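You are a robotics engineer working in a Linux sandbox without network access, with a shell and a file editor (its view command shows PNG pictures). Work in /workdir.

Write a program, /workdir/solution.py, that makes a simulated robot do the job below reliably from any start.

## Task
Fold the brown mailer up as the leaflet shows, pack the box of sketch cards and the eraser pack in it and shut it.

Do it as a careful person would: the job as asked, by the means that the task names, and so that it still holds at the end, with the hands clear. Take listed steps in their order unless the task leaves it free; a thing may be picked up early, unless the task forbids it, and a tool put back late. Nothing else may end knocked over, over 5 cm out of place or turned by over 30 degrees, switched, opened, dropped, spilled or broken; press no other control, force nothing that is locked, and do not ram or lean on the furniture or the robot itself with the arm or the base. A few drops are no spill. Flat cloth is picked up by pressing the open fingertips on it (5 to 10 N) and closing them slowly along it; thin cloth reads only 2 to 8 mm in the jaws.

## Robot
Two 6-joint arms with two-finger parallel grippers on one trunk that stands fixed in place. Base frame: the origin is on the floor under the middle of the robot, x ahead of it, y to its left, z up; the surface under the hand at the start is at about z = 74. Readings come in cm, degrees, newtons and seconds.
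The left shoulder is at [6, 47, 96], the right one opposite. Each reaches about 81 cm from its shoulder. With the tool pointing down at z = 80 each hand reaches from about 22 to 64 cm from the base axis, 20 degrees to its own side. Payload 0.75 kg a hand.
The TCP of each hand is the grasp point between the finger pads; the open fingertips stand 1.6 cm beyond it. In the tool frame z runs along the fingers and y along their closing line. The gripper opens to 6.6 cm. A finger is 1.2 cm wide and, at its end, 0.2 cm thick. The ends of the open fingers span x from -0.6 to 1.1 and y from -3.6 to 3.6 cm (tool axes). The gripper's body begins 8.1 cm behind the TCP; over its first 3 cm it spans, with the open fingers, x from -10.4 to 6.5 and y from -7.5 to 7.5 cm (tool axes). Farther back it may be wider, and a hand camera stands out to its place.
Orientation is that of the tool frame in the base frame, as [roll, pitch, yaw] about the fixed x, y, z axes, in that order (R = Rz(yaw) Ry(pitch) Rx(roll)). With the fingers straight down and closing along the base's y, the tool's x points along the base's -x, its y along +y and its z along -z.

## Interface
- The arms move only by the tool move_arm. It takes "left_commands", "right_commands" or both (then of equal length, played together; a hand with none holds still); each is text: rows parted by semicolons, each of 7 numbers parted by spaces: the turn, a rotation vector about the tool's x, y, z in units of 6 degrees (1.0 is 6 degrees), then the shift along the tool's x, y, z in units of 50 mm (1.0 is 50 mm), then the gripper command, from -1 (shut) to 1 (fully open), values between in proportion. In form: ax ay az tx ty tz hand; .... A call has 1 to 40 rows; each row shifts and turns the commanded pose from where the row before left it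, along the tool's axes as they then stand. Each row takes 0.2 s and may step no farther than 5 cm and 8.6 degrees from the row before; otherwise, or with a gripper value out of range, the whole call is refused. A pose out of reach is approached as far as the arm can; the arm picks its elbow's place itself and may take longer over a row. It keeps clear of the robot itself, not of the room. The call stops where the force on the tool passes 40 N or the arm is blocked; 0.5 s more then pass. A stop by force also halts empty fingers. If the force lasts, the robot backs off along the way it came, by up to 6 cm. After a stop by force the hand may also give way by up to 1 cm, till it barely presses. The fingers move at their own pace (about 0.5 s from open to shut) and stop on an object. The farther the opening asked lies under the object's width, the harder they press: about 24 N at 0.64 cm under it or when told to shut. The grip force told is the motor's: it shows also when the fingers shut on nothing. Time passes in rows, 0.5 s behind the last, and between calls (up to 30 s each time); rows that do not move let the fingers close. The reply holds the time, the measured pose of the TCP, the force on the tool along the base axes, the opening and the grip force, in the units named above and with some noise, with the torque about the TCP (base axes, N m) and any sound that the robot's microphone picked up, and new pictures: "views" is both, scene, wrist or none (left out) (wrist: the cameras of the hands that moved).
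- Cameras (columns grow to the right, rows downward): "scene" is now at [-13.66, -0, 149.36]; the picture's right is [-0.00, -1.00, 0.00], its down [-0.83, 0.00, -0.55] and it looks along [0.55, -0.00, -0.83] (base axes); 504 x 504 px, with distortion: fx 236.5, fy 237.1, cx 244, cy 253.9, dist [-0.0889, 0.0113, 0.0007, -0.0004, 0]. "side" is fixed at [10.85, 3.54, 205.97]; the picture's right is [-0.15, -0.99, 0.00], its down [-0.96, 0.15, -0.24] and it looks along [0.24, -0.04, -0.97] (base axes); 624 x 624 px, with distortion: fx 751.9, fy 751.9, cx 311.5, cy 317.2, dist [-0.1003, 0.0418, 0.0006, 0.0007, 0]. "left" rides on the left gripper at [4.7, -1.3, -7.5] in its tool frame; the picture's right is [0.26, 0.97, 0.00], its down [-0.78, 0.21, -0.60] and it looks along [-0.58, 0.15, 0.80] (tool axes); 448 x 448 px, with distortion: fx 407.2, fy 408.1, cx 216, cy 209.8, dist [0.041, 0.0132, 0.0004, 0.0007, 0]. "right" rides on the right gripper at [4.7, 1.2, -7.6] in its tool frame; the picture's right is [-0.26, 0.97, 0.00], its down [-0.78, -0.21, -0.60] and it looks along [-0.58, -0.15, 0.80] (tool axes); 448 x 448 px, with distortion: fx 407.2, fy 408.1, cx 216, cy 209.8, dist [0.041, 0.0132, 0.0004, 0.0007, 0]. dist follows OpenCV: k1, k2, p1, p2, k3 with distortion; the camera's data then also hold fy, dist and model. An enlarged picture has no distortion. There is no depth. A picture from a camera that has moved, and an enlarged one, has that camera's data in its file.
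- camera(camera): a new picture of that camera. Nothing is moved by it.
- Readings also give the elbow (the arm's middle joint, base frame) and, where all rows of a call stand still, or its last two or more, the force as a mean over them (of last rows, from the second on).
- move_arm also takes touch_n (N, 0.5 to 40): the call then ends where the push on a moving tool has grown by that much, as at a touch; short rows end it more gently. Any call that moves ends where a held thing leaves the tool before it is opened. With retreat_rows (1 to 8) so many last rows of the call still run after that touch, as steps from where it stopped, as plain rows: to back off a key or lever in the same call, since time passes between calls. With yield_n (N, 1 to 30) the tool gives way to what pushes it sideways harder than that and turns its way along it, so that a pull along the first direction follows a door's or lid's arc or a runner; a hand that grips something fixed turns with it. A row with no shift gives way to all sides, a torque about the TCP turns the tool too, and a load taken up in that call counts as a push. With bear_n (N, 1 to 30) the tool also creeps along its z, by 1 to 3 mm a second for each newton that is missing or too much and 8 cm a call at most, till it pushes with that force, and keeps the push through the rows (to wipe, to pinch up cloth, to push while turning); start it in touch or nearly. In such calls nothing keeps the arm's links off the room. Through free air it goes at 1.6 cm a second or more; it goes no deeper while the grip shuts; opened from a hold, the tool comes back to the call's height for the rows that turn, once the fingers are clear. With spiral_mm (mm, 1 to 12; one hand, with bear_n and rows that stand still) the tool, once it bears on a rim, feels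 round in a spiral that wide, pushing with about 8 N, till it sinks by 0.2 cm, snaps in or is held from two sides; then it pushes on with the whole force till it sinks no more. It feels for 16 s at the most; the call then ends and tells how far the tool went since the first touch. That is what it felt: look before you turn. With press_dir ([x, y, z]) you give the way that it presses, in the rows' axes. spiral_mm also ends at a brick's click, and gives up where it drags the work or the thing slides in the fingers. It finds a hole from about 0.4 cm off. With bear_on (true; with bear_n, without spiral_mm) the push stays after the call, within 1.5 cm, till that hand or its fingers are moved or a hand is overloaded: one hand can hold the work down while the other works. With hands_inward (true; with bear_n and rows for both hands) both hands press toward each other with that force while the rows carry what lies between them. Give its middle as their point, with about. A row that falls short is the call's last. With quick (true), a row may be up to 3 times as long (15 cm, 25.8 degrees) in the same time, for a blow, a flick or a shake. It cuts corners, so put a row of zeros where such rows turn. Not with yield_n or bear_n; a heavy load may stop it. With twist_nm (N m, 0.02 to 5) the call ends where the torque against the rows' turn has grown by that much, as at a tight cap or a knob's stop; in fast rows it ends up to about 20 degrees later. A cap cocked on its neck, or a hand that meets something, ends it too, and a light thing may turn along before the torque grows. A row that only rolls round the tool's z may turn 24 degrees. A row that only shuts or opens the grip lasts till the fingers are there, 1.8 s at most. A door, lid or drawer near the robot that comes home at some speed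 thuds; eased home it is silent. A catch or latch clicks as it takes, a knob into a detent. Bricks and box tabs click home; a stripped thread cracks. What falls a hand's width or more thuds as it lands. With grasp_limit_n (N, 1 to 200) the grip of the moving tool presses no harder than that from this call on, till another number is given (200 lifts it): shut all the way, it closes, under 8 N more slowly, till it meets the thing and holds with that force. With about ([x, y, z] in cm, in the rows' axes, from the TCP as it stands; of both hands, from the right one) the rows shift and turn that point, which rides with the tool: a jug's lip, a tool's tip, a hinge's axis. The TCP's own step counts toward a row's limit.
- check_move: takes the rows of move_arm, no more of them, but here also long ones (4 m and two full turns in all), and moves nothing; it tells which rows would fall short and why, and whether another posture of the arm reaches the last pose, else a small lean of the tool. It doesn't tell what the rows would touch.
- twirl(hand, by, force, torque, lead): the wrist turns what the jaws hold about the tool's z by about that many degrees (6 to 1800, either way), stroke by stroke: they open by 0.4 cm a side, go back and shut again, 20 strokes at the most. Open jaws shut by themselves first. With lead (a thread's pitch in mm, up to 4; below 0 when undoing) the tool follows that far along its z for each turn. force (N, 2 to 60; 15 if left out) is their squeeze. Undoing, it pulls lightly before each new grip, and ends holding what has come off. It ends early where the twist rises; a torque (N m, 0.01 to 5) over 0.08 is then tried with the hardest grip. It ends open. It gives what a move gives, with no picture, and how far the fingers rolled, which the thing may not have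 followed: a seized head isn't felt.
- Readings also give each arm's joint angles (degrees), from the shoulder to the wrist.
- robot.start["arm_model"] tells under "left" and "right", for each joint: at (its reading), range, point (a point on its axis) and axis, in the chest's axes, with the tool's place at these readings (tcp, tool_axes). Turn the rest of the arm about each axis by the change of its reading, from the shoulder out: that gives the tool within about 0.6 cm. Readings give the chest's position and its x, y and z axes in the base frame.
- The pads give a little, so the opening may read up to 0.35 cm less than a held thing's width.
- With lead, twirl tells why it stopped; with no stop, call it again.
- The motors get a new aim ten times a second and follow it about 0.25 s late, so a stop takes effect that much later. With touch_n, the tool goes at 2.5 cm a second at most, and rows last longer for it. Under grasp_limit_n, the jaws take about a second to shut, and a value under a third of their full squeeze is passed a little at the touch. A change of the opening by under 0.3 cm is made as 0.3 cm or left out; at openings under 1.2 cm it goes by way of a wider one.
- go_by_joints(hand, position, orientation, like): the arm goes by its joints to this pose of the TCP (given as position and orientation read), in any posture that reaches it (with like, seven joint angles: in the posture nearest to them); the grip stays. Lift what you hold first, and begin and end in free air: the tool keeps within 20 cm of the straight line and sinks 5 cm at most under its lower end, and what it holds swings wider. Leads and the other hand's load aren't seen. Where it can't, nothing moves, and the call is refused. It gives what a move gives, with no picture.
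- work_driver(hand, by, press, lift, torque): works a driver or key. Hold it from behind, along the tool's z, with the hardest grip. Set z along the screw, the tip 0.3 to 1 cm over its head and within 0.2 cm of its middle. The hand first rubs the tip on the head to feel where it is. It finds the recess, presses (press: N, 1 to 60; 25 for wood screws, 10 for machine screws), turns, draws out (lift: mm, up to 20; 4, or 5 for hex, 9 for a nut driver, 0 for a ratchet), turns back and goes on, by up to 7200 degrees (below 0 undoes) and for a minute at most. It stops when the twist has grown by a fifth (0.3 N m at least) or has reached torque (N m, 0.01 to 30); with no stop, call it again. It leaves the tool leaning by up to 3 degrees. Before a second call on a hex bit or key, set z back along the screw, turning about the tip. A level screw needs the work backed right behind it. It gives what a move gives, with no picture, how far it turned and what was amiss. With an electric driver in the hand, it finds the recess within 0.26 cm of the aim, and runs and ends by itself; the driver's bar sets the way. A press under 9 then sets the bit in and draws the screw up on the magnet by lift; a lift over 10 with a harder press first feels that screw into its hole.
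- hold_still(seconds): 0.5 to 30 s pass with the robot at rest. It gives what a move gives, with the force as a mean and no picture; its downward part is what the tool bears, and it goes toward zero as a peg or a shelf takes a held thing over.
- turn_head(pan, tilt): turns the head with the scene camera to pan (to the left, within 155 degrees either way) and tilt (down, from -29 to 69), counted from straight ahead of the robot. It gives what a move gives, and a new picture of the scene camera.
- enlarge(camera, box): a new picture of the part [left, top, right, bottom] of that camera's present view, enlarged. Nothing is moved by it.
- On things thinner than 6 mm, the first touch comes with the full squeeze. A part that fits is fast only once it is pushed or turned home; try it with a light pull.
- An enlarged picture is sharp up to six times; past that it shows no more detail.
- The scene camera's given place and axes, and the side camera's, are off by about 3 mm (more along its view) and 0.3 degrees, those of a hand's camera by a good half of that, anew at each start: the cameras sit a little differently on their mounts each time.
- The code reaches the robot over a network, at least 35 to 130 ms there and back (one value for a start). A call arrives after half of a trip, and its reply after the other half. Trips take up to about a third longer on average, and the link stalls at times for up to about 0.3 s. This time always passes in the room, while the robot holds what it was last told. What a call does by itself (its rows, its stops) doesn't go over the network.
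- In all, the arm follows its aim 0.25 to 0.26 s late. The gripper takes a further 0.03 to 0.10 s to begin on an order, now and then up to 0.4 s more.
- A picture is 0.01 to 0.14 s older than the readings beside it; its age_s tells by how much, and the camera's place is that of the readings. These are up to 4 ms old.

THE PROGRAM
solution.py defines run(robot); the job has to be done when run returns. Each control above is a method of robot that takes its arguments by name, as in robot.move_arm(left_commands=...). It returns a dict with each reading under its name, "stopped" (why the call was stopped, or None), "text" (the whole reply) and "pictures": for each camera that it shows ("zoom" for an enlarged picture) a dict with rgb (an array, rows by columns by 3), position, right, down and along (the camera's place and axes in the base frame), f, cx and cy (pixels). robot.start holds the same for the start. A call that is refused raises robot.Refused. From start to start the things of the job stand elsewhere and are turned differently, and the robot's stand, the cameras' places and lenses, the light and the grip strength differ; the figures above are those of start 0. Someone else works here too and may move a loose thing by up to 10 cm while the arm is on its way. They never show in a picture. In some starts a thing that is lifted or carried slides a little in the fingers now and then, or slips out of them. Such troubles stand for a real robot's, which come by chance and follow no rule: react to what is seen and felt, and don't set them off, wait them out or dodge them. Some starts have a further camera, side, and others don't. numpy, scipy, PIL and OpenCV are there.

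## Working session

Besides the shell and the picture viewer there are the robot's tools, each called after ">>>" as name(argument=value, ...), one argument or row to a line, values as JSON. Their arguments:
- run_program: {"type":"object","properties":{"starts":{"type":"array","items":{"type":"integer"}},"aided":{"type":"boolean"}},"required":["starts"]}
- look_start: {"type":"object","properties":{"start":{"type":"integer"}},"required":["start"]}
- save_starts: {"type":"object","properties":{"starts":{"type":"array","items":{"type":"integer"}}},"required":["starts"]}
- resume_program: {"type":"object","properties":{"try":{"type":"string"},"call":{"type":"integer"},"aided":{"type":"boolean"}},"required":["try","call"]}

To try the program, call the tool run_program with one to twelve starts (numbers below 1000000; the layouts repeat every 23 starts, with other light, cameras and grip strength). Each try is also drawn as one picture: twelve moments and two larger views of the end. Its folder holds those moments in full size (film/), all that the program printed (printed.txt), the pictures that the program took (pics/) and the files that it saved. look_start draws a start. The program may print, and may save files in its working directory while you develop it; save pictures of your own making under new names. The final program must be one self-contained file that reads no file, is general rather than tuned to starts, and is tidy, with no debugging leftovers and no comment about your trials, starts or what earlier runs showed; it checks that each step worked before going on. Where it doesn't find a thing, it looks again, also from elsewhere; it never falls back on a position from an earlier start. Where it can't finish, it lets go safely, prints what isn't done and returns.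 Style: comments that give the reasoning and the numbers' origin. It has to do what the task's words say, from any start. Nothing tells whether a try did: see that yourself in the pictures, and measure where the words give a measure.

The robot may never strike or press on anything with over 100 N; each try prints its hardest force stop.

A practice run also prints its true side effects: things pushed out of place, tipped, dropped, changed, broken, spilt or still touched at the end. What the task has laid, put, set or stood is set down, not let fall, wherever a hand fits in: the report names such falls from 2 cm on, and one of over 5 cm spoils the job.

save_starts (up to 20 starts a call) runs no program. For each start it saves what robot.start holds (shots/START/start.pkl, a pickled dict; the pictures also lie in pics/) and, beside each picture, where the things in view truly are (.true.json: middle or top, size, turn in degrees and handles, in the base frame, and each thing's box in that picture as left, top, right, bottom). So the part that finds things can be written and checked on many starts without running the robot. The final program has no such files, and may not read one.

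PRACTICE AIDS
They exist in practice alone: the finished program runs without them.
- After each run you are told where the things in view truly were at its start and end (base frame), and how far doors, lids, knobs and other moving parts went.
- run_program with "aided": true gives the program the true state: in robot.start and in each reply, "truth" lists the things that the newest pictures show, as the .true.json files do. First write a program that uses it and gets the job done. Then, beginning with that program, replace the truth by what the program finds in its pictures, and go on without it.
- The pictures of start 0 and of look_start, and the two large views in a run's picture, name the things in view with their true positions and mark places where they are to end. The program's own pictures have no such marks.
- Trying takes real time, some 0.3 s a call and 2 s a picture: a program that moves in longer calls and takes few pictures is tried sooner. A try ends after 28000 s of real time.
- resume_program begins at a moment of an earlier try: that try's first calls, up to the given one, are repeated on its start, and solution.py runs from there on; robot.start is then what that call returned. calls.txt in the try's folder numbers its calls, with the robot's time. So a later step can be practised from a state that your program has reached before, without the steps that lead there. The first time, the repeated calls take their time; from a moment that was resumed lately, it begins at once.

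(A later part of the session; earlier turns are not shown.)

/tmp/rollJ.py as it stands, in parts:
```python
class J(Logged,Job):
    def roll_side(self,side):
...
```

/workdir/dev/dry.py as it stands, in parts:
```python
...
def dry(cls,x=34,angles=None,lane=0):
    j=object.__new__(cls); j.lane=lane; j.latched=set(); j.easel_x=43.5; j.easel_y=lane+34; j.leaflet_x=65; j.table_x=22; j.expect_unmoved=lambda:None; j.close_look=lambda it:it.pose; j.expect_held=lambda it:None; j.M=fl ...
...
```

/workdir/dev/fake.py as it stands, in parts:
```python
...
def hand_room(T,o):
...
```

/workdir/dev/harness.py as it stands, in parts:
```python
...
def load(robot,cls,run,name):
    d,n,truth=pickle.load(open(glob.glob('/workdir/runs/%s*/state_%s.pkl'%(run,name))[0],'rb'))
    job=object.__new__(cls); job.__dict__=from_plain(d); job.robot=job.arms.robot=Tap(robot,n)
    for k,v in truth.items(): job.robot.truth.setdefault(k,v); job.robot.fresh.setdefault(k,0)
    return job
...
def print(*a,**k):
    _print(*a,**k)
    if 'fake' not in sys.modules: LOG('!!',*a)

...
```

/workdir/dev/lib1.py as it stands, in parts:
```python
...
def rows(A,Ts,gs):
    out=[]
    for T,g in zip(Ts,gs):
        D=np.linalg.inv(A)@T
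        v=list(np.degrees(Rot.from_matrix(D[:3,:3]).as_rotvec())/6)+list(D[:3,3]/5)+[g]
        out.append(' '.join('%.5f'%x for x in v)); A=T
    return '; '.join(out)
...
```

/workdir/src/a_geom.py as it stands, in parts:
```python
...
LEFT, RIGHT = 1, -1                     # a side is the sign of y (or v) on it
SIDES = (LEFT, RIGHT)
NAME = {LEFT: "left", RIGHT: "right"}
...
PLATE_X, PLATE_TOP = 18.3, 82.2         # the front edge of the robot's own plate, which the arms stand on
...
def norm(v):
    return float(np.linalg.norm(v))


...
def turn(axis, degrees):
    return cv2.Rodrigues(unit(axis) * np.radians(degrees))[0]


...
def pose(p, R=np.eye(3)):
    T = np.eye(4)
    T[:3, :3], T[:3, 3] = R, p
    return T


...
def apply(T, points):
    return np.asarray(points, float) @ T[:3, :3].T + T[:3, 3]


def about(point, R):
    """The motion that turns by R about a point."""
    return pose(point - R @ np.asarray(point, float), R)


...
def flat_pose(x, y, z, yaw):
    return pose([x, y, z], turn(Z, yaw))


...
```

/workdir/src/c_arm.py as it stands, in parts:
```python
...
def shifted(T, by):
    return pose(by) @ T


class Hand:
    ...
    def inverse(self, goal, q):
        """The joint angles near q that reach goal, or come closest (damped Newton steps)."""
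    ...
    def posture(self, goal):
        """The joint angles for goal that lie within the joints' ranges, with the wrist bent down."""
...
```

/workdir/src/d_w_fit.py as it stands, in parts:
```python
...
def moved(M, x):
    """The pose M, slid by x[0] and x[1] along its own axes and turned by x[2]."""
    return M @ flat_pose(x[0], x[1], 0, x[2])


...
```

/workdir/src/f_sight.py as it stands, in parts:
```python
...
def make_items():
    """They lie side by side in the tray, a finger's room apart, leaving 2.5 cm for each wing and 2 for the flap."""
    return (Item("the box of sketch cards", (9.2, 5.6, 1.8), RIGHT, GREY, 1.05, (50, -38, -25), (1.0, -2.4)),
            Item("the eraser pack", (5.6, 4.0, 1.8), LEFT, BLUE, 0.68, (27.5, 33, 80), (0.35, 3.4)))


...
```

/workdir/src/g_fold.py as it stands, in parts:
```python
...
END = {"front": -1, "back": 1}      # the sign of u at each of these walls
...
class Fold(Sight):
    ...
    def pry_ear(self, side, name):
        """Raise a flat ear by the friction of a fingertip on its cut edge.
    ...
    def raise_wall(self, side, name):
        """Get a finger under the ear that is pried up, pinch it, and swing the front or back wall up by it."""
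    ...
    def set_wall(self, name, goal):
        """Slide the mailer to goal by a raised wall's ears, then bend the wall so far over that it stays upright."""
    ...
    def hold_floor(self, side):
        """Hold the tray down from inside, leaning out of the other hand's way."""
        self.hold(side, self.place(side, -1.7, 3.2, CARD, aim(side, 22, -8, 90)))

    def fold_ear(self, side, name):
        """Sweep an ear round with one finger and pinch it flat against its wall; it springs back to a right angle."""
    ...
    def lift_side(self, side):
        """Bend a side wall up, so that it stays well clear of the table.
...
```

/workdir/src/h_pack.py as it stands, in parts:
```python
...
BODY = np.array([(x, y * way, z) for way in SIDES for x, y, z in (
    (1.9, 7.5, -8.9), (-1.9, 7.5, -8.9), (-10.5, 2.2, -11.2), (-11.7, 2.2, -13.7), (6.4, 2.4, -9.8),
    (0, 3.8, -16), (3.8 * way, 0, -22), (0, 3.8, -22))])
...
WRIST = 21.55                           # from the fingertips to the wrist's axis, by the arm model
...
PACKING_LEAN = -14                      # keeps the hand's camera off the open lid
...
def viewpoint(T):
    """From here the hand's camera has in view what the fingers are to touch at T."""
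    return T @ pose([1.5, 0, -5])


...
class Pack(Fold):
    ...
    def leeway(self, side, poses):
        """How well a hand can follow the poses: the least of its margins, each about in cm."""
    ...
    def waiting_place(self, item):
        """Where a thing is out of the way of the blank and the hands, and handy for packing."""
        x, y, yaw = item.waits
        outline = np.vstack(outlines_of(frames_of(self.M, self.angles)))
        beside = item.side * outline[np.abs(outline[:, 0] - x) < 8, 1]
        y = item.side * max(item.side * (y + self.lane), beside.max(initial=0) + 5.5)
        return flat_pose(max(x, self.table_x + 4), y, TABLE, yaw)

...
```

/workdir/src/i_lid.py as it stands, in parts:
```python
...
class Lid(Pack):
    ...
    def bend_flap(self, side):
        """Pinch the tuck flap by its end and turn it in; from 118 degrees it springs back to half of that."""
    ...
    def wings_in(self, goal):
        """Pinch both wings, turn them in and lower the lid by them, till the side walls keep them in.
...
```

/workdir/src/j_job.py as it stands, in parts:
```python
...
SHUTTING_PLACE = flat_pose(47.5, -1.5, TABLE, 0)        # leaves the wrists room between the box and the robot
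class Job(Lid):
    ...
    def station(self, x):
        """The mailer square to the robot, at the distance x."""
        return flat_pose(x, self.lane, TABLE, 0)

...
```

```bash
cd /workdir; cut -c1-190 runs/077_start51/log.txt
```

```text
before
  #22 tour:2239<run | l -10.8 15.4 25.1 lag -0.1 0.1 -0.3 F -0 -0 1 o6.60 | r 6.3 -35.9 24.9 lag 0.3 0.1 0.1 F 1 1 1 o6.60
  #23 tour:2239<run | l -6.1 17.0 25.0 lag -0.0 0.1 -0.1 F -5 0 -2 o6.60 | r 11.3 -34.3 24.8 lag 0.0 0.1 0.2 F -4 -2 -2 o6.60
  #24 tour:2239<run | l -4.3 12.0 24.8 lag -0.2 0.4 0.1 F -5 1 -2 o6.60 | r 9.9 -29.5 24.8 lag -0.2 0.0 0.1 F -1 -4 -1 o6.60
  #25 tour:2239<run | l -4.3 12.0 29.9 lag -0.2 0.4 -0.1 F -1 -0 -2 o6.60 | r 9.6 -29.6 30.0 lag 0.1 0.2 -0.0 F 0 -0 -3 o6.60
  #26 tour:2239<run | l -8.8 10.6 30.0 lag -0.4 0.1 -0.1 F 5 -2 1 o6.60 | r 4.9 -31.3 30.0 lag 0.1 0.2 -0.1 F 3 3 2 o6.60
  #27 tour:2239<run | l -10.8 15.6 30.2 lag -0.1 -0.1 -0.4 F 4 -0 2 o6.60 | r 6.6 -36.0 30.0 lag 0.0 0.2 -0.1 F 2 3 2 o6.60
[ 31.96  27.27 106.19] [32.03, 27.23, 105.65] [ 0.09 -0.17 -0.09] 51.6 ['stopped', 'text', 't', 'chest position', 'chest axes', 'head pan, tilt', 'truth', 'pictures']
[ 31.88 -27.33 105.99] [31.94, -27.32, 105.48] [0.18 0.26 0.08] 52.3 ['stopped', 'text', 't', 'chest position', 'chest axes', 'head pan, tilt', 'truth', 'pictures']
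after
  #30 tour:2239<run | l -11.0 15.7 24.7 lag 0.1 -0.2 0.1 F 0 -0 2 o6.60 | r 6.6 -36.1 24.3 lag 0.0 0.3 0.7 F 1 0 2 o6.60
  #31 tour:2239<run | l -6.3 17.3 24.3 lag 0.1 -0.2 0.5 F -4 -0 -1 o6.60 | r 11.3 -34.2 24.3 lag 0.0 0.0 0.6 F -2 -3 -2 o6.60
  #32 tour:2239<run | l -4.9 12.5 24.5 lag 0.4 -0.1 0.3 F -4 1 -2 o6.60 | r 9.5 -29.5 24.4 lag 0.2 0.0 0.5 F -2 -3 -0 o6.60
  #33 tour:2239<run | l -4.8 12.4 29.7 lag 0.3 0.0 0.1 F -0 1 -3 o6.60 | r 9.4 -29.5 29.6 lag 0.4 0.1 0.4 F 0 -1 -2 o6.60
  #34 tour:2239<run | l -9.3 10.7 29.8 lag 0.1 0.1 0.0 F 5 -2 1 o6.60 | r 4.5 -31.3 29.8 lag 0.5 0.2 0.1 F 3 3 2 o6.60
  #35 tour:2239<run | l -10.9 15.4 29.9 lag 0.0 0.1 -0.0 F 4 -2 2 o6.60 | r 6.5 -36.1 29.9 lag 0.1 0.3 0.1 F 1 3 2 o6.60
[ 31.96  27.27 106.19] [32.0, 27.07, 105.47] [ 0.12 -0.01  0.09] 60.2 ['stopped', 'text', 't', 'chest position', 'chest axes', 'head pan, tilt', 'truth', 'pictures']
[ 31.88 -27.33 105.99] [31.93, -27.29, 105.38] [0.19 0.24 0.18] 61.0 ['stopped', 'text', 't', 'chest position', 'chest axes', 'head pan, tilt', 'truth', 'pictures']
after
  #38 tour:2239<run | l -10.8 15.5 24.7 lag -0.0 -0.0 0.1 F -0 0 2 o6.60 | r 6.6 -36.1 24.3 lag -0.0 0.3 0.6 F 0 0 2 o6.60
  #39 tour:2239<run | l -6.0 17.1 24.4 lag -0.1 0.1 0.4 F -4 -0 -2 o6.60 | r 10.9 -34.3 24.4 lag 0.4 0.1 0.5 F -3 -2 -1 o6.60
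  #40 tour:2239<run | l -4.4 12.2 24.3 lag -0.1 0.2 0.5 F -4 1 -3 o6.60 | r 9.5 -29.6 24.3 lag 0.2 0.2 0.6 F -2 -4 -1 o6.60
  #41 tour:2239<run | l -4.5 12.2 29.3 lag 0.0 0.2 0.5 F 0 -0 -2 o6.60 | r 9.5 -29.5 29.5 lag 0.2 0.1 0.4 F 1 1 -3 o6.60
  #42 tour:2239<run | l -9.3 10.6 29.6 lag 0.0 0.2 0.3 F 4 -1 2 o6.60 | r 4.7 -31.4 29.6 lag 0.3 0.3 0.4 F 3 3 2 o6.60
  #43 tour:2239<run | l -10.9 15.4 29.8 lag -0.0 0.0 0.0 F 4 -1 1 o6.60 | r 6.4 -36.0 29.7 lag 0.2 0.2 0.3 F 2 3 2 o6.60
```

```bash
cd /workdir; sed -n 60,140p dev/dry.py; grep -n "def hand_room" -A22 dev/fake.py; cat dev/sub.py
```

```text
                        for nm,(B,size) in OBST.items():
                            d=(np.abs(apply(inv(B),W)-[0,0,size[2]/2])-np.array(size)/2).max(1).min()
                            if d<3: low(t+nm,d,i)
            hh=fake.hand_hand(s[1].goal,s[1].opening,s[-1].goal,s[-1].opening)
            if hh[0]<2.5: low('HH/%s/%s'%hh[1:],hh[0],i)
            s.last=ang
        if ONLY: bad={k:v for k,v in bad.items() if any(o in k for o in ONLY)}
        if bad:
            fr=[f for f in traceback.extract_stack() if f.name not in('move','play','<module>','logged_move')]
            print('%s:%s<%s [%d]'%(fr[-1].name if fr else '',(fr[-1].lineno if fr else 0),fr[-2].name if len(fr)>1 else '',n),' '.join('%s=%.1f@%d'%(k,*v) for k,v in bad.items()))
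        return {'stopped':None}
    def take(s,reply,moved): pass
class Dummy:
    def __getattr__(s,n): return lambda **k:{}
def dry(cls,x=34,angles=None,lane=0):
    j=object.__new__(cls); j.lane=lane; j.latched=set(); j.easel_x=43.5; j.easel_y=lane+34; j.leaflet_x=65; j.table_x=22; j.expect_unmoved=lambda:None; j.close_look=lambda it:it.pose; j.expect_held=lambda it:None; j.M=flat_pose(x,lane,74,0); j.angles={**{n:0. for n in PANELS if n!='floor'},**(angles or {})}; j.arms=DryArms(j); j.robot=Dummy(); j.dry=True; return j
def snap(j,ang=None): SHOTS.append((j.M,{**j.angles,**(ang or {})},[(h.goal,h.opening) for h in j.arms.hands.values()]))
exec(sys.stdin.read())
if SHOTS: cv2.imwrite('/workdir/pics/m.png',np.vstack([fake.draw(G,M,a,h,size=300) for M,a,h in SHOTS])[...,::-1])
38:def hand_room(T,o):
39-    best=(99,); fb=99
40-    for a,P in part_poses(T,o).items():
41-        W=_ap(P,PARTS[a]['S'])
42-        pl=np.maximum(W[:,0]-18.3,W[:,2]-82.2).min()
43-        if pl<best[0]: best=(round(float(pl),1),a,'plate')
44-        t=W[:,2].min()-74
45-        if a[0]!='f' and t<best[0]: best=(round(float(t),1),a,'table')
46-    return best
47-_PS={}
48-def panel_samples(G,name):
49-    if name not in _PS:
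50-        o=G['PANELS'][name].outline; lo,hi=o.min(0),o.max(0)
51-        P=[(u,v) for u in np.arange(lo[0],hi[0],.4) for v in np.arange(lo[1],hi[1],.4) if cv2.pointPolygonTest(o.astype(np.float32),(float(u),float(v)),False)>=0]
52-        for a,b in zip(o,np.roll(o,-1,0)):
53-            n=int(np.linalg.norm(a-b)/.2)+1; P+=[a+(b-a)*i/n for i in range(n)]
54-        _PS[name]=np.c_[np.array(P),np.full(len(P),.125)]
55-    return _PS[name]
56-def hand_card(G,M,ang,T,o,lim=.6):
57-    F=G['panel_frames'](ang); out=[]
58-    PP=part_poses(T,o)
59-    for n in F:
60-        W=_ap(M@F[n],panel_samples(G,n))
def sub(f,a,b,n=1):
    p='/workdir/src/'+f; s=open(p).read(); assert s.count(a)==n,(f,a,s.count(a)); open(p,'w').write(s.replace(a,b))
```

```bash
cd /workdir; cat > /tmp/margins.py <<'EOF'
import collections,itertools
RES=collections.defaultdict(dict); CUR=[None]
class Q(DryArms):
    def play(s,rows,options):
        fr=[f for f in traceback.extract_stack() if f.name not in('move','play','<module>','logged_move','<lambda>','go','sweep','swing','come','leave','hold','unhold','pinch','hold_floor','hold_rim')]
        for k,r in rows.items():
            h=s[k]
            for T,o,_ in r:
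                q=h.inverse(T,h.q_goal); h.q_goal=h.q_read=q; h.opening=o; h.width=max(o,getattr(s,'held',.25))
                m=np.minimum(q-h.limits[:,0],h.limits[:,1]-q); reach=60-norm(T[:3,3]-21.55*T[:3,2]-[6,k*47,96])
                P=apply(T,BODY); pl=np.maximum(P[:,0]-PLATE_X,P[:,2]-PLATE_TOP).min()
                for key,v in [('j%d'%(i+1),m[i]) for i in range(6)]+[('reach',reach),('pitch',q[4]),('plate',pl)]:
                    key=NAME[k][0]+key; d=RES[CUR[0]]
                    if v<d.get(key,(99,))[0]: d[key]=(v,CUR[1])
        return {'stopped':None}
CUR.append(None)
up={'back':90,'front':90}; ears={**up,**{(n+' ear',s):90 for n in('front','back') for s in SIDES}}
tray={**ears,**{(n,s):90 for n in('outer','rim','inner') for s in SIDES}}
E=lambda a,**k:{**up,**{(n+' ear',s):a for n in('front','back') for s in SIDES}}
steps_=[('pry back',33,{},lambda j:j.pry_ear(RIGHT,'back')),('raise back',33,{},lambda j:j.raise_wall(RIGHT,'back')),
 ('set back',33,{'back':72},lambda j:j.set_wall('back',j.station(35.5))),('pry front',39.5,{'back':90},lambda j:j.pry_ear(RIGHT,'front')),
 ('raise front',39.5,{'back':90},lambda j:j.raise_wall(RIGHT,'front')),('set front',39.5,{'back':90,'front':72},lambda j:j.set_wall('front',j.station(39.5)))]
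for s in SIDES:
    steps_+=[('hold_floor '+NAME[s],39.5,up,lambda j,s=s:j.hold_floor(s))]
    for n in END: steps_+=[('ear %s %s'%(n,NAME[s]),39.5,E(-22),lambda j,s=s,n=n:j.fold_ear(s,n))]
    steps_+=[('lift '+NAME[s],39.5,ears,lambda j,s=s:j.lift_side(s)),('roll '+NAME[s],39.5,{**ears,('outer',s):37},lambda j,s=s:j.roll_side(s))]
steps_+=[('bend_flap',39.5,tray,lambda j:j.bend_flap(RIGHT)),('wings_in',39.5,{**tray,'tuck':57},lambda j:j.wings_in(SHUTTING_PLACE))]
for name,x,ang,f in steps_:
    for lane in (0,-5.5):
        for dx,dy,yaw in ((0,0,0),(-1.3,1,4),(-1.3,-1,-4),(1.3,1,-4),(1.3,-1,4),(-1.3,-1,4),(-1.3,1,-4)):
            j=dry(Job,x,ang,lane); j.arms=Q(j); j.M=moved(j.M,[dx,dy,yaw]); CUR[:]=name+(' nominal' if dx==0 else ''),(lane,dx,dy,yaw)
            try: f(j)
            except Trouble as e: print(name,e)
for n,d in RES.items():
    o=' '.join('%s=%.1f%s'%(k,v,c if 'nominal' not in n else '(%s)'%c[0]) for k,(v,c) in d.items() if v<{'r':1.5,'p':2.5 if 'plate' in k else 10,'j':6}[k[1]])
    if o: print(n,':',o)
EOF
time python3 dev/dry.py < /tmp/margins.py
```

```text
raise back : lplate=1.7(-5.5, -1.3, -1, 4)
raise front : lj2=5.6(-5.5, 1.3, -1, 4) lreach=1.0(-5.5, 1.3, -1, 4) rplate=0.4(0, -1.3, -1, -4) rj4=0.3(0, -1.3, 1, -4)
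set front : lplate=2.4(0, -1.3, 1, 4) rplate=2.4(0, -1.3, -1, -4)
ear front left nominal : lplate=1.2(-5.5)
ear front left : lplate=-1.4(0, -1.3, 1, 4)
ear front right nominal : rplate=1.2(-5.5)
ear front right : rplate=-1.4(0, -1.3, -1, -4)
bend_flap : rj4=-2.5(0, -1.3, 1, -4)
wings_in nominal : lplate=1.4(0) rplate=1.4(0)
wings_in : lplate=1.4(0, -1.3, 1, 4) rplate=1.4(0, -1.3, 1, 4)
real	0m41.881s
user	0m40.327s
sys	0m0.316s
```

```bash
cd /workdir; cat > /tmp/q.py <<'EOF'
class Q(DryArms):
    def play(s,rows,options):
        for k,r in rows.items():
            h=s[k]
            for T,o,_ in r[::1]:
                q=h.inverse(T,h.q_goal); h.q_goal=h.q_read=q; h.opening=o
                P=apply(T,BODY); pl=np.maximum(P[:,0]-PLATE_X,P[:,2]-PLATE_TOP).min()
                if T[2,3]<84: print(np.round(T[:3,3],1),q.round(0),round(pl,1),fake.hand_room(T,o))
            print()
        return {'stopped':None}
j=dry(Job,39.67,{'back':90,'front':84,('front ear',-1):-14},-5.44); j.M=moved(j.M,[0,0,-1.4]); j.arms=Q(j); j.fold_ear(RIGHT,'front')
EOF
python3 dev/dry.py < /tmp/q.py | head -30; grep -n "def source" -A12 dev/fake.py; grep -n "def hands" -A8 dev/fake.py; python3 - <<'EOF'
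import pickle,glob
for r in ('074_start73','074_start55'):
    d,n,t=pickle.load(open('/workdir/runs/%s/state_s4.pkl'%r,'rb'))
    for s,h in d['arms']['d']['hands'].items(): print(r,s,h['d']['limits'].tolist(),h['d']['points'][:2].round(1).tolist(),h['d']['sag'].round(2))
EOF
```

```text
[ 26.6 -21.   81.5] [  31.    9.  149.  105.   35. -158.] 3.4 (3.0, 'f+', 'plate')
[ 26.7 -20.6  78.6] [  31.   17.  149.  115.   38. -170.] 0.6 (0.6, 'rail', 'plate')
[ 26.7 -20.6  78.6] [  31.   17.  149.  115.   38. -170.] 0.6 (0.6, 'rail', 'plate')

[ 26.8 -19.9  77.9] [  33.   19.  148.  118.   38. -172.] 0.3 (0.3, 'rail', 'plate')
[ 26.9 -19.2  77.2] [  34.   21.  146.  120.   38. -173.] 0.4 (0.3, 'rail', 'plate')
[ 27.  -18.5  76.5] [  35.   23.  145.  123.   38. -175.] 0.5 (0.3, 'rail', 'plate')
[ 27.  -17.8  75.8] [  37.   25.  144.  125.   38. -176.] 0.4 (0.3, 'rail', 'plate')
[ 27.1 -17.1  75.1] [  38.   27.  143.  127.   39. -177.] 0.5 (0.3, 'rail', 'plate')

[ 27.8 -17.1  75.1] [  37.   27.  142.  125.   38. -176.] 1.1 (0.9, 'rail', 'plate')
[ 28.4 -17.1  75.1] [  36.   28.  141.  123.   38. -175.] 1.8 (1.5, 'rail', 'plate')
[ 28.8 -17.4  75.1] [  35.   28.  140.  122.   38. -174.] 2.2 (1.9, 'rail', 'plate')
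[ 29.2 -17.7  75.2] [  34.   28.  140.  120.   38. -173.] 2.6 (2.3, 'rail', 'plate')
[ 29.7 -17.9  75.2] [  33.   28.  139.  118.   38. -172.] 3.0 (2.8, 'rail', 'plate')
[ 30.2 -18.1  75.3] [  32.   28.  139.  117.   38. -172.] 3.5 (3.2, 'rail', 'plate')
[ 30.6 -18.2  75.3] [  31.   28.  138.  115.   38. -170.] 4.0 (3.3, 'cam', 'table')
[ 31.1 -18.2  75.4] [  31.   28.  137.  114.   38. -169.] 4.5 (3.4, 'cam', 'table')
[ 31.6 -18.2  75.4] [  30.   28.  136.  112.   37. -168.] 5.0 (3.4, 'cam', 'table')
[ 32.1 -18.1  75.5] [  30.   28.  135.  111.   37. -167.] 5.5 (3.5, 'cam', 'table')
[ 32.6 -18.   75.5] [  30.   28.  134.  110.   37. -166.] 5.9 (3.5, 'cam', 'table')
[ 33.1 -17.8  75.6] [  30.   29.  133.  109.   37. -164.] 6.4 (3.6, 'cam', 'table')
[ 33.5 -17.5  75.6] [  30.   29.  132.  108.   37. -163.] 6.8 (3.6, 'cam', 'table')
[ 33.9 -17.2  75.7] [  30.   29.  131.  107.   36. -162.] 7.2 (3.7, 'cam', 'table')
[ 34.2 -16.8  75.7] [  30.   29.  130.  106.   36. -161.] 7.5 (3.7, 'cam', 'table')
[ 34.5 -16.4  75.8] [  30.   30.  129.  105.   36. -160.] 7.8 (3.8, 'cam', 'table')
[ 34.6 -16.   75.9] [  31.   30.  129.  105.   35. -158.] 7.9 (3.9, 'cam', 'table')
[ 34.7 -15.5  76. ] [  32.   30.  128.  105.   35. -157.] 8.0 (4.0, 'cam', 'table')
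[ 34.7 -15.   76.2] [  32.   30.  128.  105.   34. -157.] 8.0 (4.2, 'cam', 'table')
[ 34.7 -14.6  76.3] [  33.   30.  127.  105.   34. -156.] 8.0 (4.3, 'cam', 'table')
93:def source():
94-    G={}
95-    exec(''.join(open(f).read() for f in sorted(glob.glob('/workdir/src/[a-y]_*.py')))+open('/workdir/dev/harness.py').read(),G); return G
96-def hands(G):
97-    st=pickle.load(open('/workdir/shots/2/start.pkl','rb')); return {s:G['Hand'](s,st) for s in (1,-1)}
98-def reach(G,h,T,via=None):
99-    """joint angles reached by a straight move from the parked pose"""
100-    A=via if via is not None else G['pose']([32,h.side*27,100],G['aim'](h.side,10,0,-60)); q=h.inverse(A,h.at)
101-    for f in np.linspace(0,1,12): q=h.inverse(G['between'](A,T,f),q)
102-    w=T[:3,3]-21.55*T[:3,2]-[6,h.side*47,96]
103-    bad=(q<h.limits[:,0]+4).any() or (q>h.limits[:,1]-4).any() or np.linalg.norm(w)>59
104-    return ('BAD ' if bad else '')+'r=%.1f q=%s'%(np.linalg.norm(w),q.astype(int))
96:def hands(G):
97-    st=pickle.load(open('/workdir/shots/2/start.pkl','rb')); return {s:G['Hand'](s,st) for s in (1,-1)}
98-def reach(G,h,T,via=None):
99-    """joint angles reached by a straight move from the parked pose"""
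100-    A=via if via is not None else G['pose']([32,h.side*27,100],G['aim'](h.side,10,0,-60)); q=h.inverse(A,h.at)
101-    for f in np.linspace(0,1,12): q=h.inverse(G['between'](A,T,f),q)
102-    w=T[:3,3]-21.55*T[:3,2]-[6,h.side*47,96]
103-    bad=(q<h.limits[:,0]+4).any() or (q>h.limits[:,1]-4).any() or np.linalg.norm(w)>59
104-    return ('BAD ' if bad else '')+'r=%.1f q=%s'%(np.linalg.norm(w),q.astype(int))
074_start73 1 [[-175.0, 175.0], [-104.0, 70.0], [2.0, 178.0], [-175.0, 175.0], [-105.0, 126.0], [-175.0, 175.0]] [[6.0, 47.0, 91.2], [6.0, 47.0, 96.0]] [ 0.24 -0.71 -0.71  0.75  0.45 -0.15]
074_start73 -1 [[-175.0, 175.0], [-104.0, 70.0], [2.0, 178.0], [-175.0, 175.0], [-105.0, 126.0], [-175.0, 175.0]] [[6.0, -47.0, 91.2], [6.0, -47.0, 96.0]] [ 0.02 -0.3   0.02  0.41  0.2  -0.36]
074_start55 1 [[-175.0, 175.0], [-104.0, 70.0], [2.0, 178.0], [-175.0, 175.0], [-105.0, 126.0], [-175.0, 175.0]] [[6.0, 47.0, 91.2], [6.0, 47.0, 96.0]] [ 0.31 -0.77 -0.55  0.45  0.11 -0.11]
074_start55 -1 [[-175.0, 175.0], [-104.0, 70.0], [2.0, 178.0], [-175.0, 175.0], [-105.0, 126.0], [-175.0, 175.0]] [[6.0, -47.0, 91.2], [6.0, -47.0, 96.0]] [ 0.03 -0.32 -0.15  0.37  0.23 -0.24]
```

```bash
cd /workdir; awk '/==== stage 10/,/LOOK #304/' runs/074_start55/log.txt | cut -c1-170; cat > /tmp/q.py <<'EOF'
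import types
class R0:
    start={}; Refused=Exception
j=load(R0,Job,'074_start55','s9')
it=make_items()[1]; it.pose=flat_pose(21.73,22.53,74,82.2)
plan=j.plan(it,j.M@pose([-2,17,0]),[(0,PACKING_LEAN),(180,PACKING_LEAN)],packing=True)
print(plan is not None)
if plan is None:
    yaws = range(0, 360, 90); grips = [(yaw, lean) for yaw in yaws for lean in (0, -15, 15, -30, 30)]
    plan=j.plan(it,j.waiting_place(it),grips)
Gp,way=plan; T=it.pose@Gp; print(T.round(2)); h=j.arms[LEFT]
for W in (shifted(viewpoint(T),5*Z),shifted(viewpoint(T),3*Z),viewpoint(T),T):
    q=h.posture(W); print(W[:3,3].round(1),q.round(0),fake.hand_room(W,6.6),round(j.leeway(LEFT,[W]),1),'wrist',apply(W,-WRIST*Z).round(1))
    F=np.eye(4)
    for k,(axis, point, angle) in enumerate(zip(h.axes, h.points, q - h.at)):
        if k in(2,3,4): print('    joint',k,apply(F,point).round(1))
        F = F @ about(point, turn(axis, angle))
EOF
python3 dev/dry.py < /tmp/q.py; sed -n 1,37p dev/fake.py
```

```text
==== stage 10
FIND the eraser pack (27.66 27.15 79.8) in M (-12.30 32.13 80.1)  true (27.71 27.34 -100.1) tilt 0
  #283 come:911<pick | l -12.1 32.2 6.3 lag -0.1 0.2 -0.3 F 0 0 2 o6.59
   >> taken
!! Looking again, as the eraser pack is not where it was seen.
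  #286 withdraw:963<pack_item | l -12.0 32.2 6.6 lag -0.2 0.1 -0.3 F 2 -4 -2 o6.59
  #287 withdraw:963<pack_item | l -12.2 30.8 12.3 lag -0.2 0.0 -0.2 F 0 0 -3 o6.59
  #288 withdraw:963<pack_item | l -12.4 30.9 20.1 lag -0.0 -0.0 -0.1 F 0 -0 -3 o6.59
  #289 leave:905<withdraw | l -7.9 32.2 29.9 lag -0.0 -0.2 0.1 F -4 3 -2 o6.59
  #290 park:901<withdraw | l -7.9 32.1 30.1 lag -0.1 -0.1 -0.1 F 3 -3 1 o6.59 | r -7.9 -21.8 29.8 lag 0.2 -0.2 0.2 F -2 -2 -0 o6.31
LOOK #291 t806 (39.80 -5.05 -0.2) err (-0.21 0.04 0.2) tilt 0 misfit [0.0] BEr=99/90
  #293 park:901<stand_aside | l -7.9 32.1 30.1 lag -0.1 -0.1 -0.1 F 3 -1 2 o6.59 | r -7.9 -21.8 29.8 lag 0.2 -0.2 0.2 F -3 -1 -1 o6.31
  #294 stand_aside:1171<search_views | l -5.9 42.2 35.0 lag -0.1 -0.2 -0.0 F -1 -1 -2 o6.59 | r -5.9 -31.6 35.0 lag 0.2 -0.4 0.0 F -0 1 -2 o6.31
  #297 park:901<find | l -8.0 32.0 30.0 lag 0.1 -0.0 -0.0 F 1 1 2 o6.59 | r -8.2 -21.6 29.8 lag 0.4 -0.4 0.2 F 1 0 2 o6.31
FIND the eraser pack (21.73 22.53 82.2) in M (-18.17 27.51 82.4)  true (21.80 22.66 -99.1) tilt 0
   >> left hand out of reach, approached as far as the arm can: row 16 (row 16: the arm would meet the robot's body; short by 2.1 cm and 0.0 degrees)
  #298 come:911<pick | l -17.9 27.7 8.2 lag 0.0 0.0 0.0 F 1 -1 2 o6.59
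!! Looking again, as a move was cut short: row 16 (row 16: the arm would meet the robot's body; short by 2.1 cm and 0.0 degrees).
  #299 withdraw:963<pack_item | l -17.9 27.7 8.1 lag 0.0 -0.0 0.1 F 0 0 1 o6.59
  #300 withdraw:963<pack_item | l -18.3 26.5 13.5 lag 0.1 -0.2 0.5 F 0 1 -3 o6.59
  #301 withdraw:963<pack_item | l -18.3 26.5 19.6 lag 0.2 -0.2 0.4 F -1 0 -3 o6.59
  #302 leave:905<withdraw | l -8.1 31.9 29.4 lag 0.2 0.1 0.6 F -4 2 -2 o6.59
  #303 park:901<withdraw | l -8.0 32.1 29.6 lag 0.1 -0.1 0.4 F 4 -3 1 o6.59 | r -8.2 -21.6 29.5 lag 0.5 -0.4 0.5 F 0 0 1 o6.31
LOOK #304 t823 (39.80 -5.05 -0.3) err (-0.21 0.04 0.1) tilt 0 misfit [0.0] BEr=99/90
True
[[ 0.13  0.99  0.03 21.73]
 [ 0.96 -0.14  0.24 22.53]
 [ 0.24 -0.   -0.97 74.8 ]
 [ 0.    0.    0.    1.  ]]
[21.8 22.8 85. ] [ 63.   8. 121.  -9.  63. -30.] (2.7, 'f-', 'plate') 11.8 wrist [ 21.1  17.6 105.9]
    joint 2 [ 10.5  38.  124.9]
    joint 3 [ 17.5  24.3 112.2]
    joint 4 [ 21.   17.4 105.8]
[21.8 22.8 83. ] [ 63.  11. 123.  -9.  59. -29.] (0.7, 'f-', 'plate') 9.8 wrist [ 21.1  17.6 103.9]
    joint 2 [ 11.1  36.9 124.4]
    joint 3 [ 17.7  23.9 110.7]
    joint 4 [ 21.   17.4 103.8]
[21.8 22.8 80. ] [ 63.  15. 124. -10.  53. -28.] (-0.8, 'f-', 'plate') 6.8 wrist [ 21.1  17.6 100.9]
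    joint 2 [ 12.1  35.  123.4]
    joint 3 [ 18.   23.2 108.4]
    joint 4 [ 21.   17.4 100.8]
[21.7 22.5 74.8] [ 63.  24. 124. -11.  44. -26.] (-2.7, 'f-', 'plate') 1.6 wrist [21.  17.4 95.7]
    joint 2 [ 13.8  31.3 121.1]
    joint 3 [ 18.6  21.9 104.1]
    joint 4 [21.  17.1 95.6]
"""Offline stand-in: ideal kinematics, joint limits, clearances, drawings."""
import sys,glob,pickle,numpy as np,cv2
from scipy.spatial import ConvexHull, cKDTree
def _box(x,y,z): return np.array([[a,b,c] for a in x for b in y for c in z],float)
def _finger(sg):
    P=[]
    for z,x0,x1,y0,y1 in ((0,-.6,.6,0,.2),(-5.3,-2.25,1.95,.42,2.4),(-6.6,-2.85,2.6,.55,2.6),(-9,-2.1,1.9,.55,2.6)):
        P+=list(_box((x0,x1),(sg*y0,sg*y1),(z,)))
    return np.array(P)
def _hull(P):
    h=ConvexHull(P); S=[]
    for s in h.simplices:
        a,b,c=P[s]; n=int(max(np.linalg.norm(a-b),np.linalg.norm(a-c),np.linalg.norm(b-c))/.7)+1
        S+=[a+(b-a)*i/n+(c-a)*k/n for i in range(n+1) for k in range(n+1-i)]
    S=np.array(S); S=S[np.unique(np.round(S/.35).astype(int),axis=0,return_index=True)[1]]
    return dict(P=P,eq=h.equations,S=np.vstack([S,P]),tri=h.simplices)
PARTS={'f+':_hull(_finger(1)),'f-':_hull(_finger(-1)),'rail':_hull(np.vstack([_box((-1.9,1.9),(-7.5,7.5),(-8.9,-11.7)),_box((-3.9,2.9),(-2.2,2.2),(-10.2,-12))])),
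 'd405':_hull(np.array([[x,y,z] for z,x in ((-11.2,-10.5),(-13.7,-11.7),(-15.6,-7.3),(-15,-3.8),(-13,-3.8),(-12.6,-6.5)) for y in (-2.2,2.2)])),
 'cam':_hull(np.array([[x,y,z] for z,x in ((-8.6,5.4),(-9.8,6.4),(-11,4.7),(-9.8,3.8)) for y in (-2.4,2.4)])),
 'wrist':_hull(np.array([[3.8*np.cos(a),3.8*np.sin(a),z] for a in np.arange(8)*np.pi/4 for z in (-12,-24)]))}
def part_poses(T,o):
    out={}
    for n in PARTS:
        D=np.eye(4); D[1,3]={'f+':o/2,'f-':-o/2}.get(n,0); out[n]=T@D
    return out
def _ap(T,P): return P@T[:3,:3].T+T[:3,3]
def sd(n,T,W):
    Q=(W-T[:3,3])@T[:3,:3]; e=PARTS[n]['eq']; return (Q@e[:,:3].T+e[:,3]).max(1)
def hand_hand(Ta,oa,Tb,ob):
    A,B=part_poses(Ta,oa),part_poses(Tb,ob); best=(99,)
    for a in A:
        W=_ap(A[a],PARTS[a]['S'][::2])
        for b in B:
            if np.linalg.norm(W.mean(0)-_ap(B[b],PARTS[b]['P']).mean(0))>20: continue
            d=sd(b,B[b],W).min()
            if d<best[0]: best=(round(float(d),1),a,b)
    return best
```

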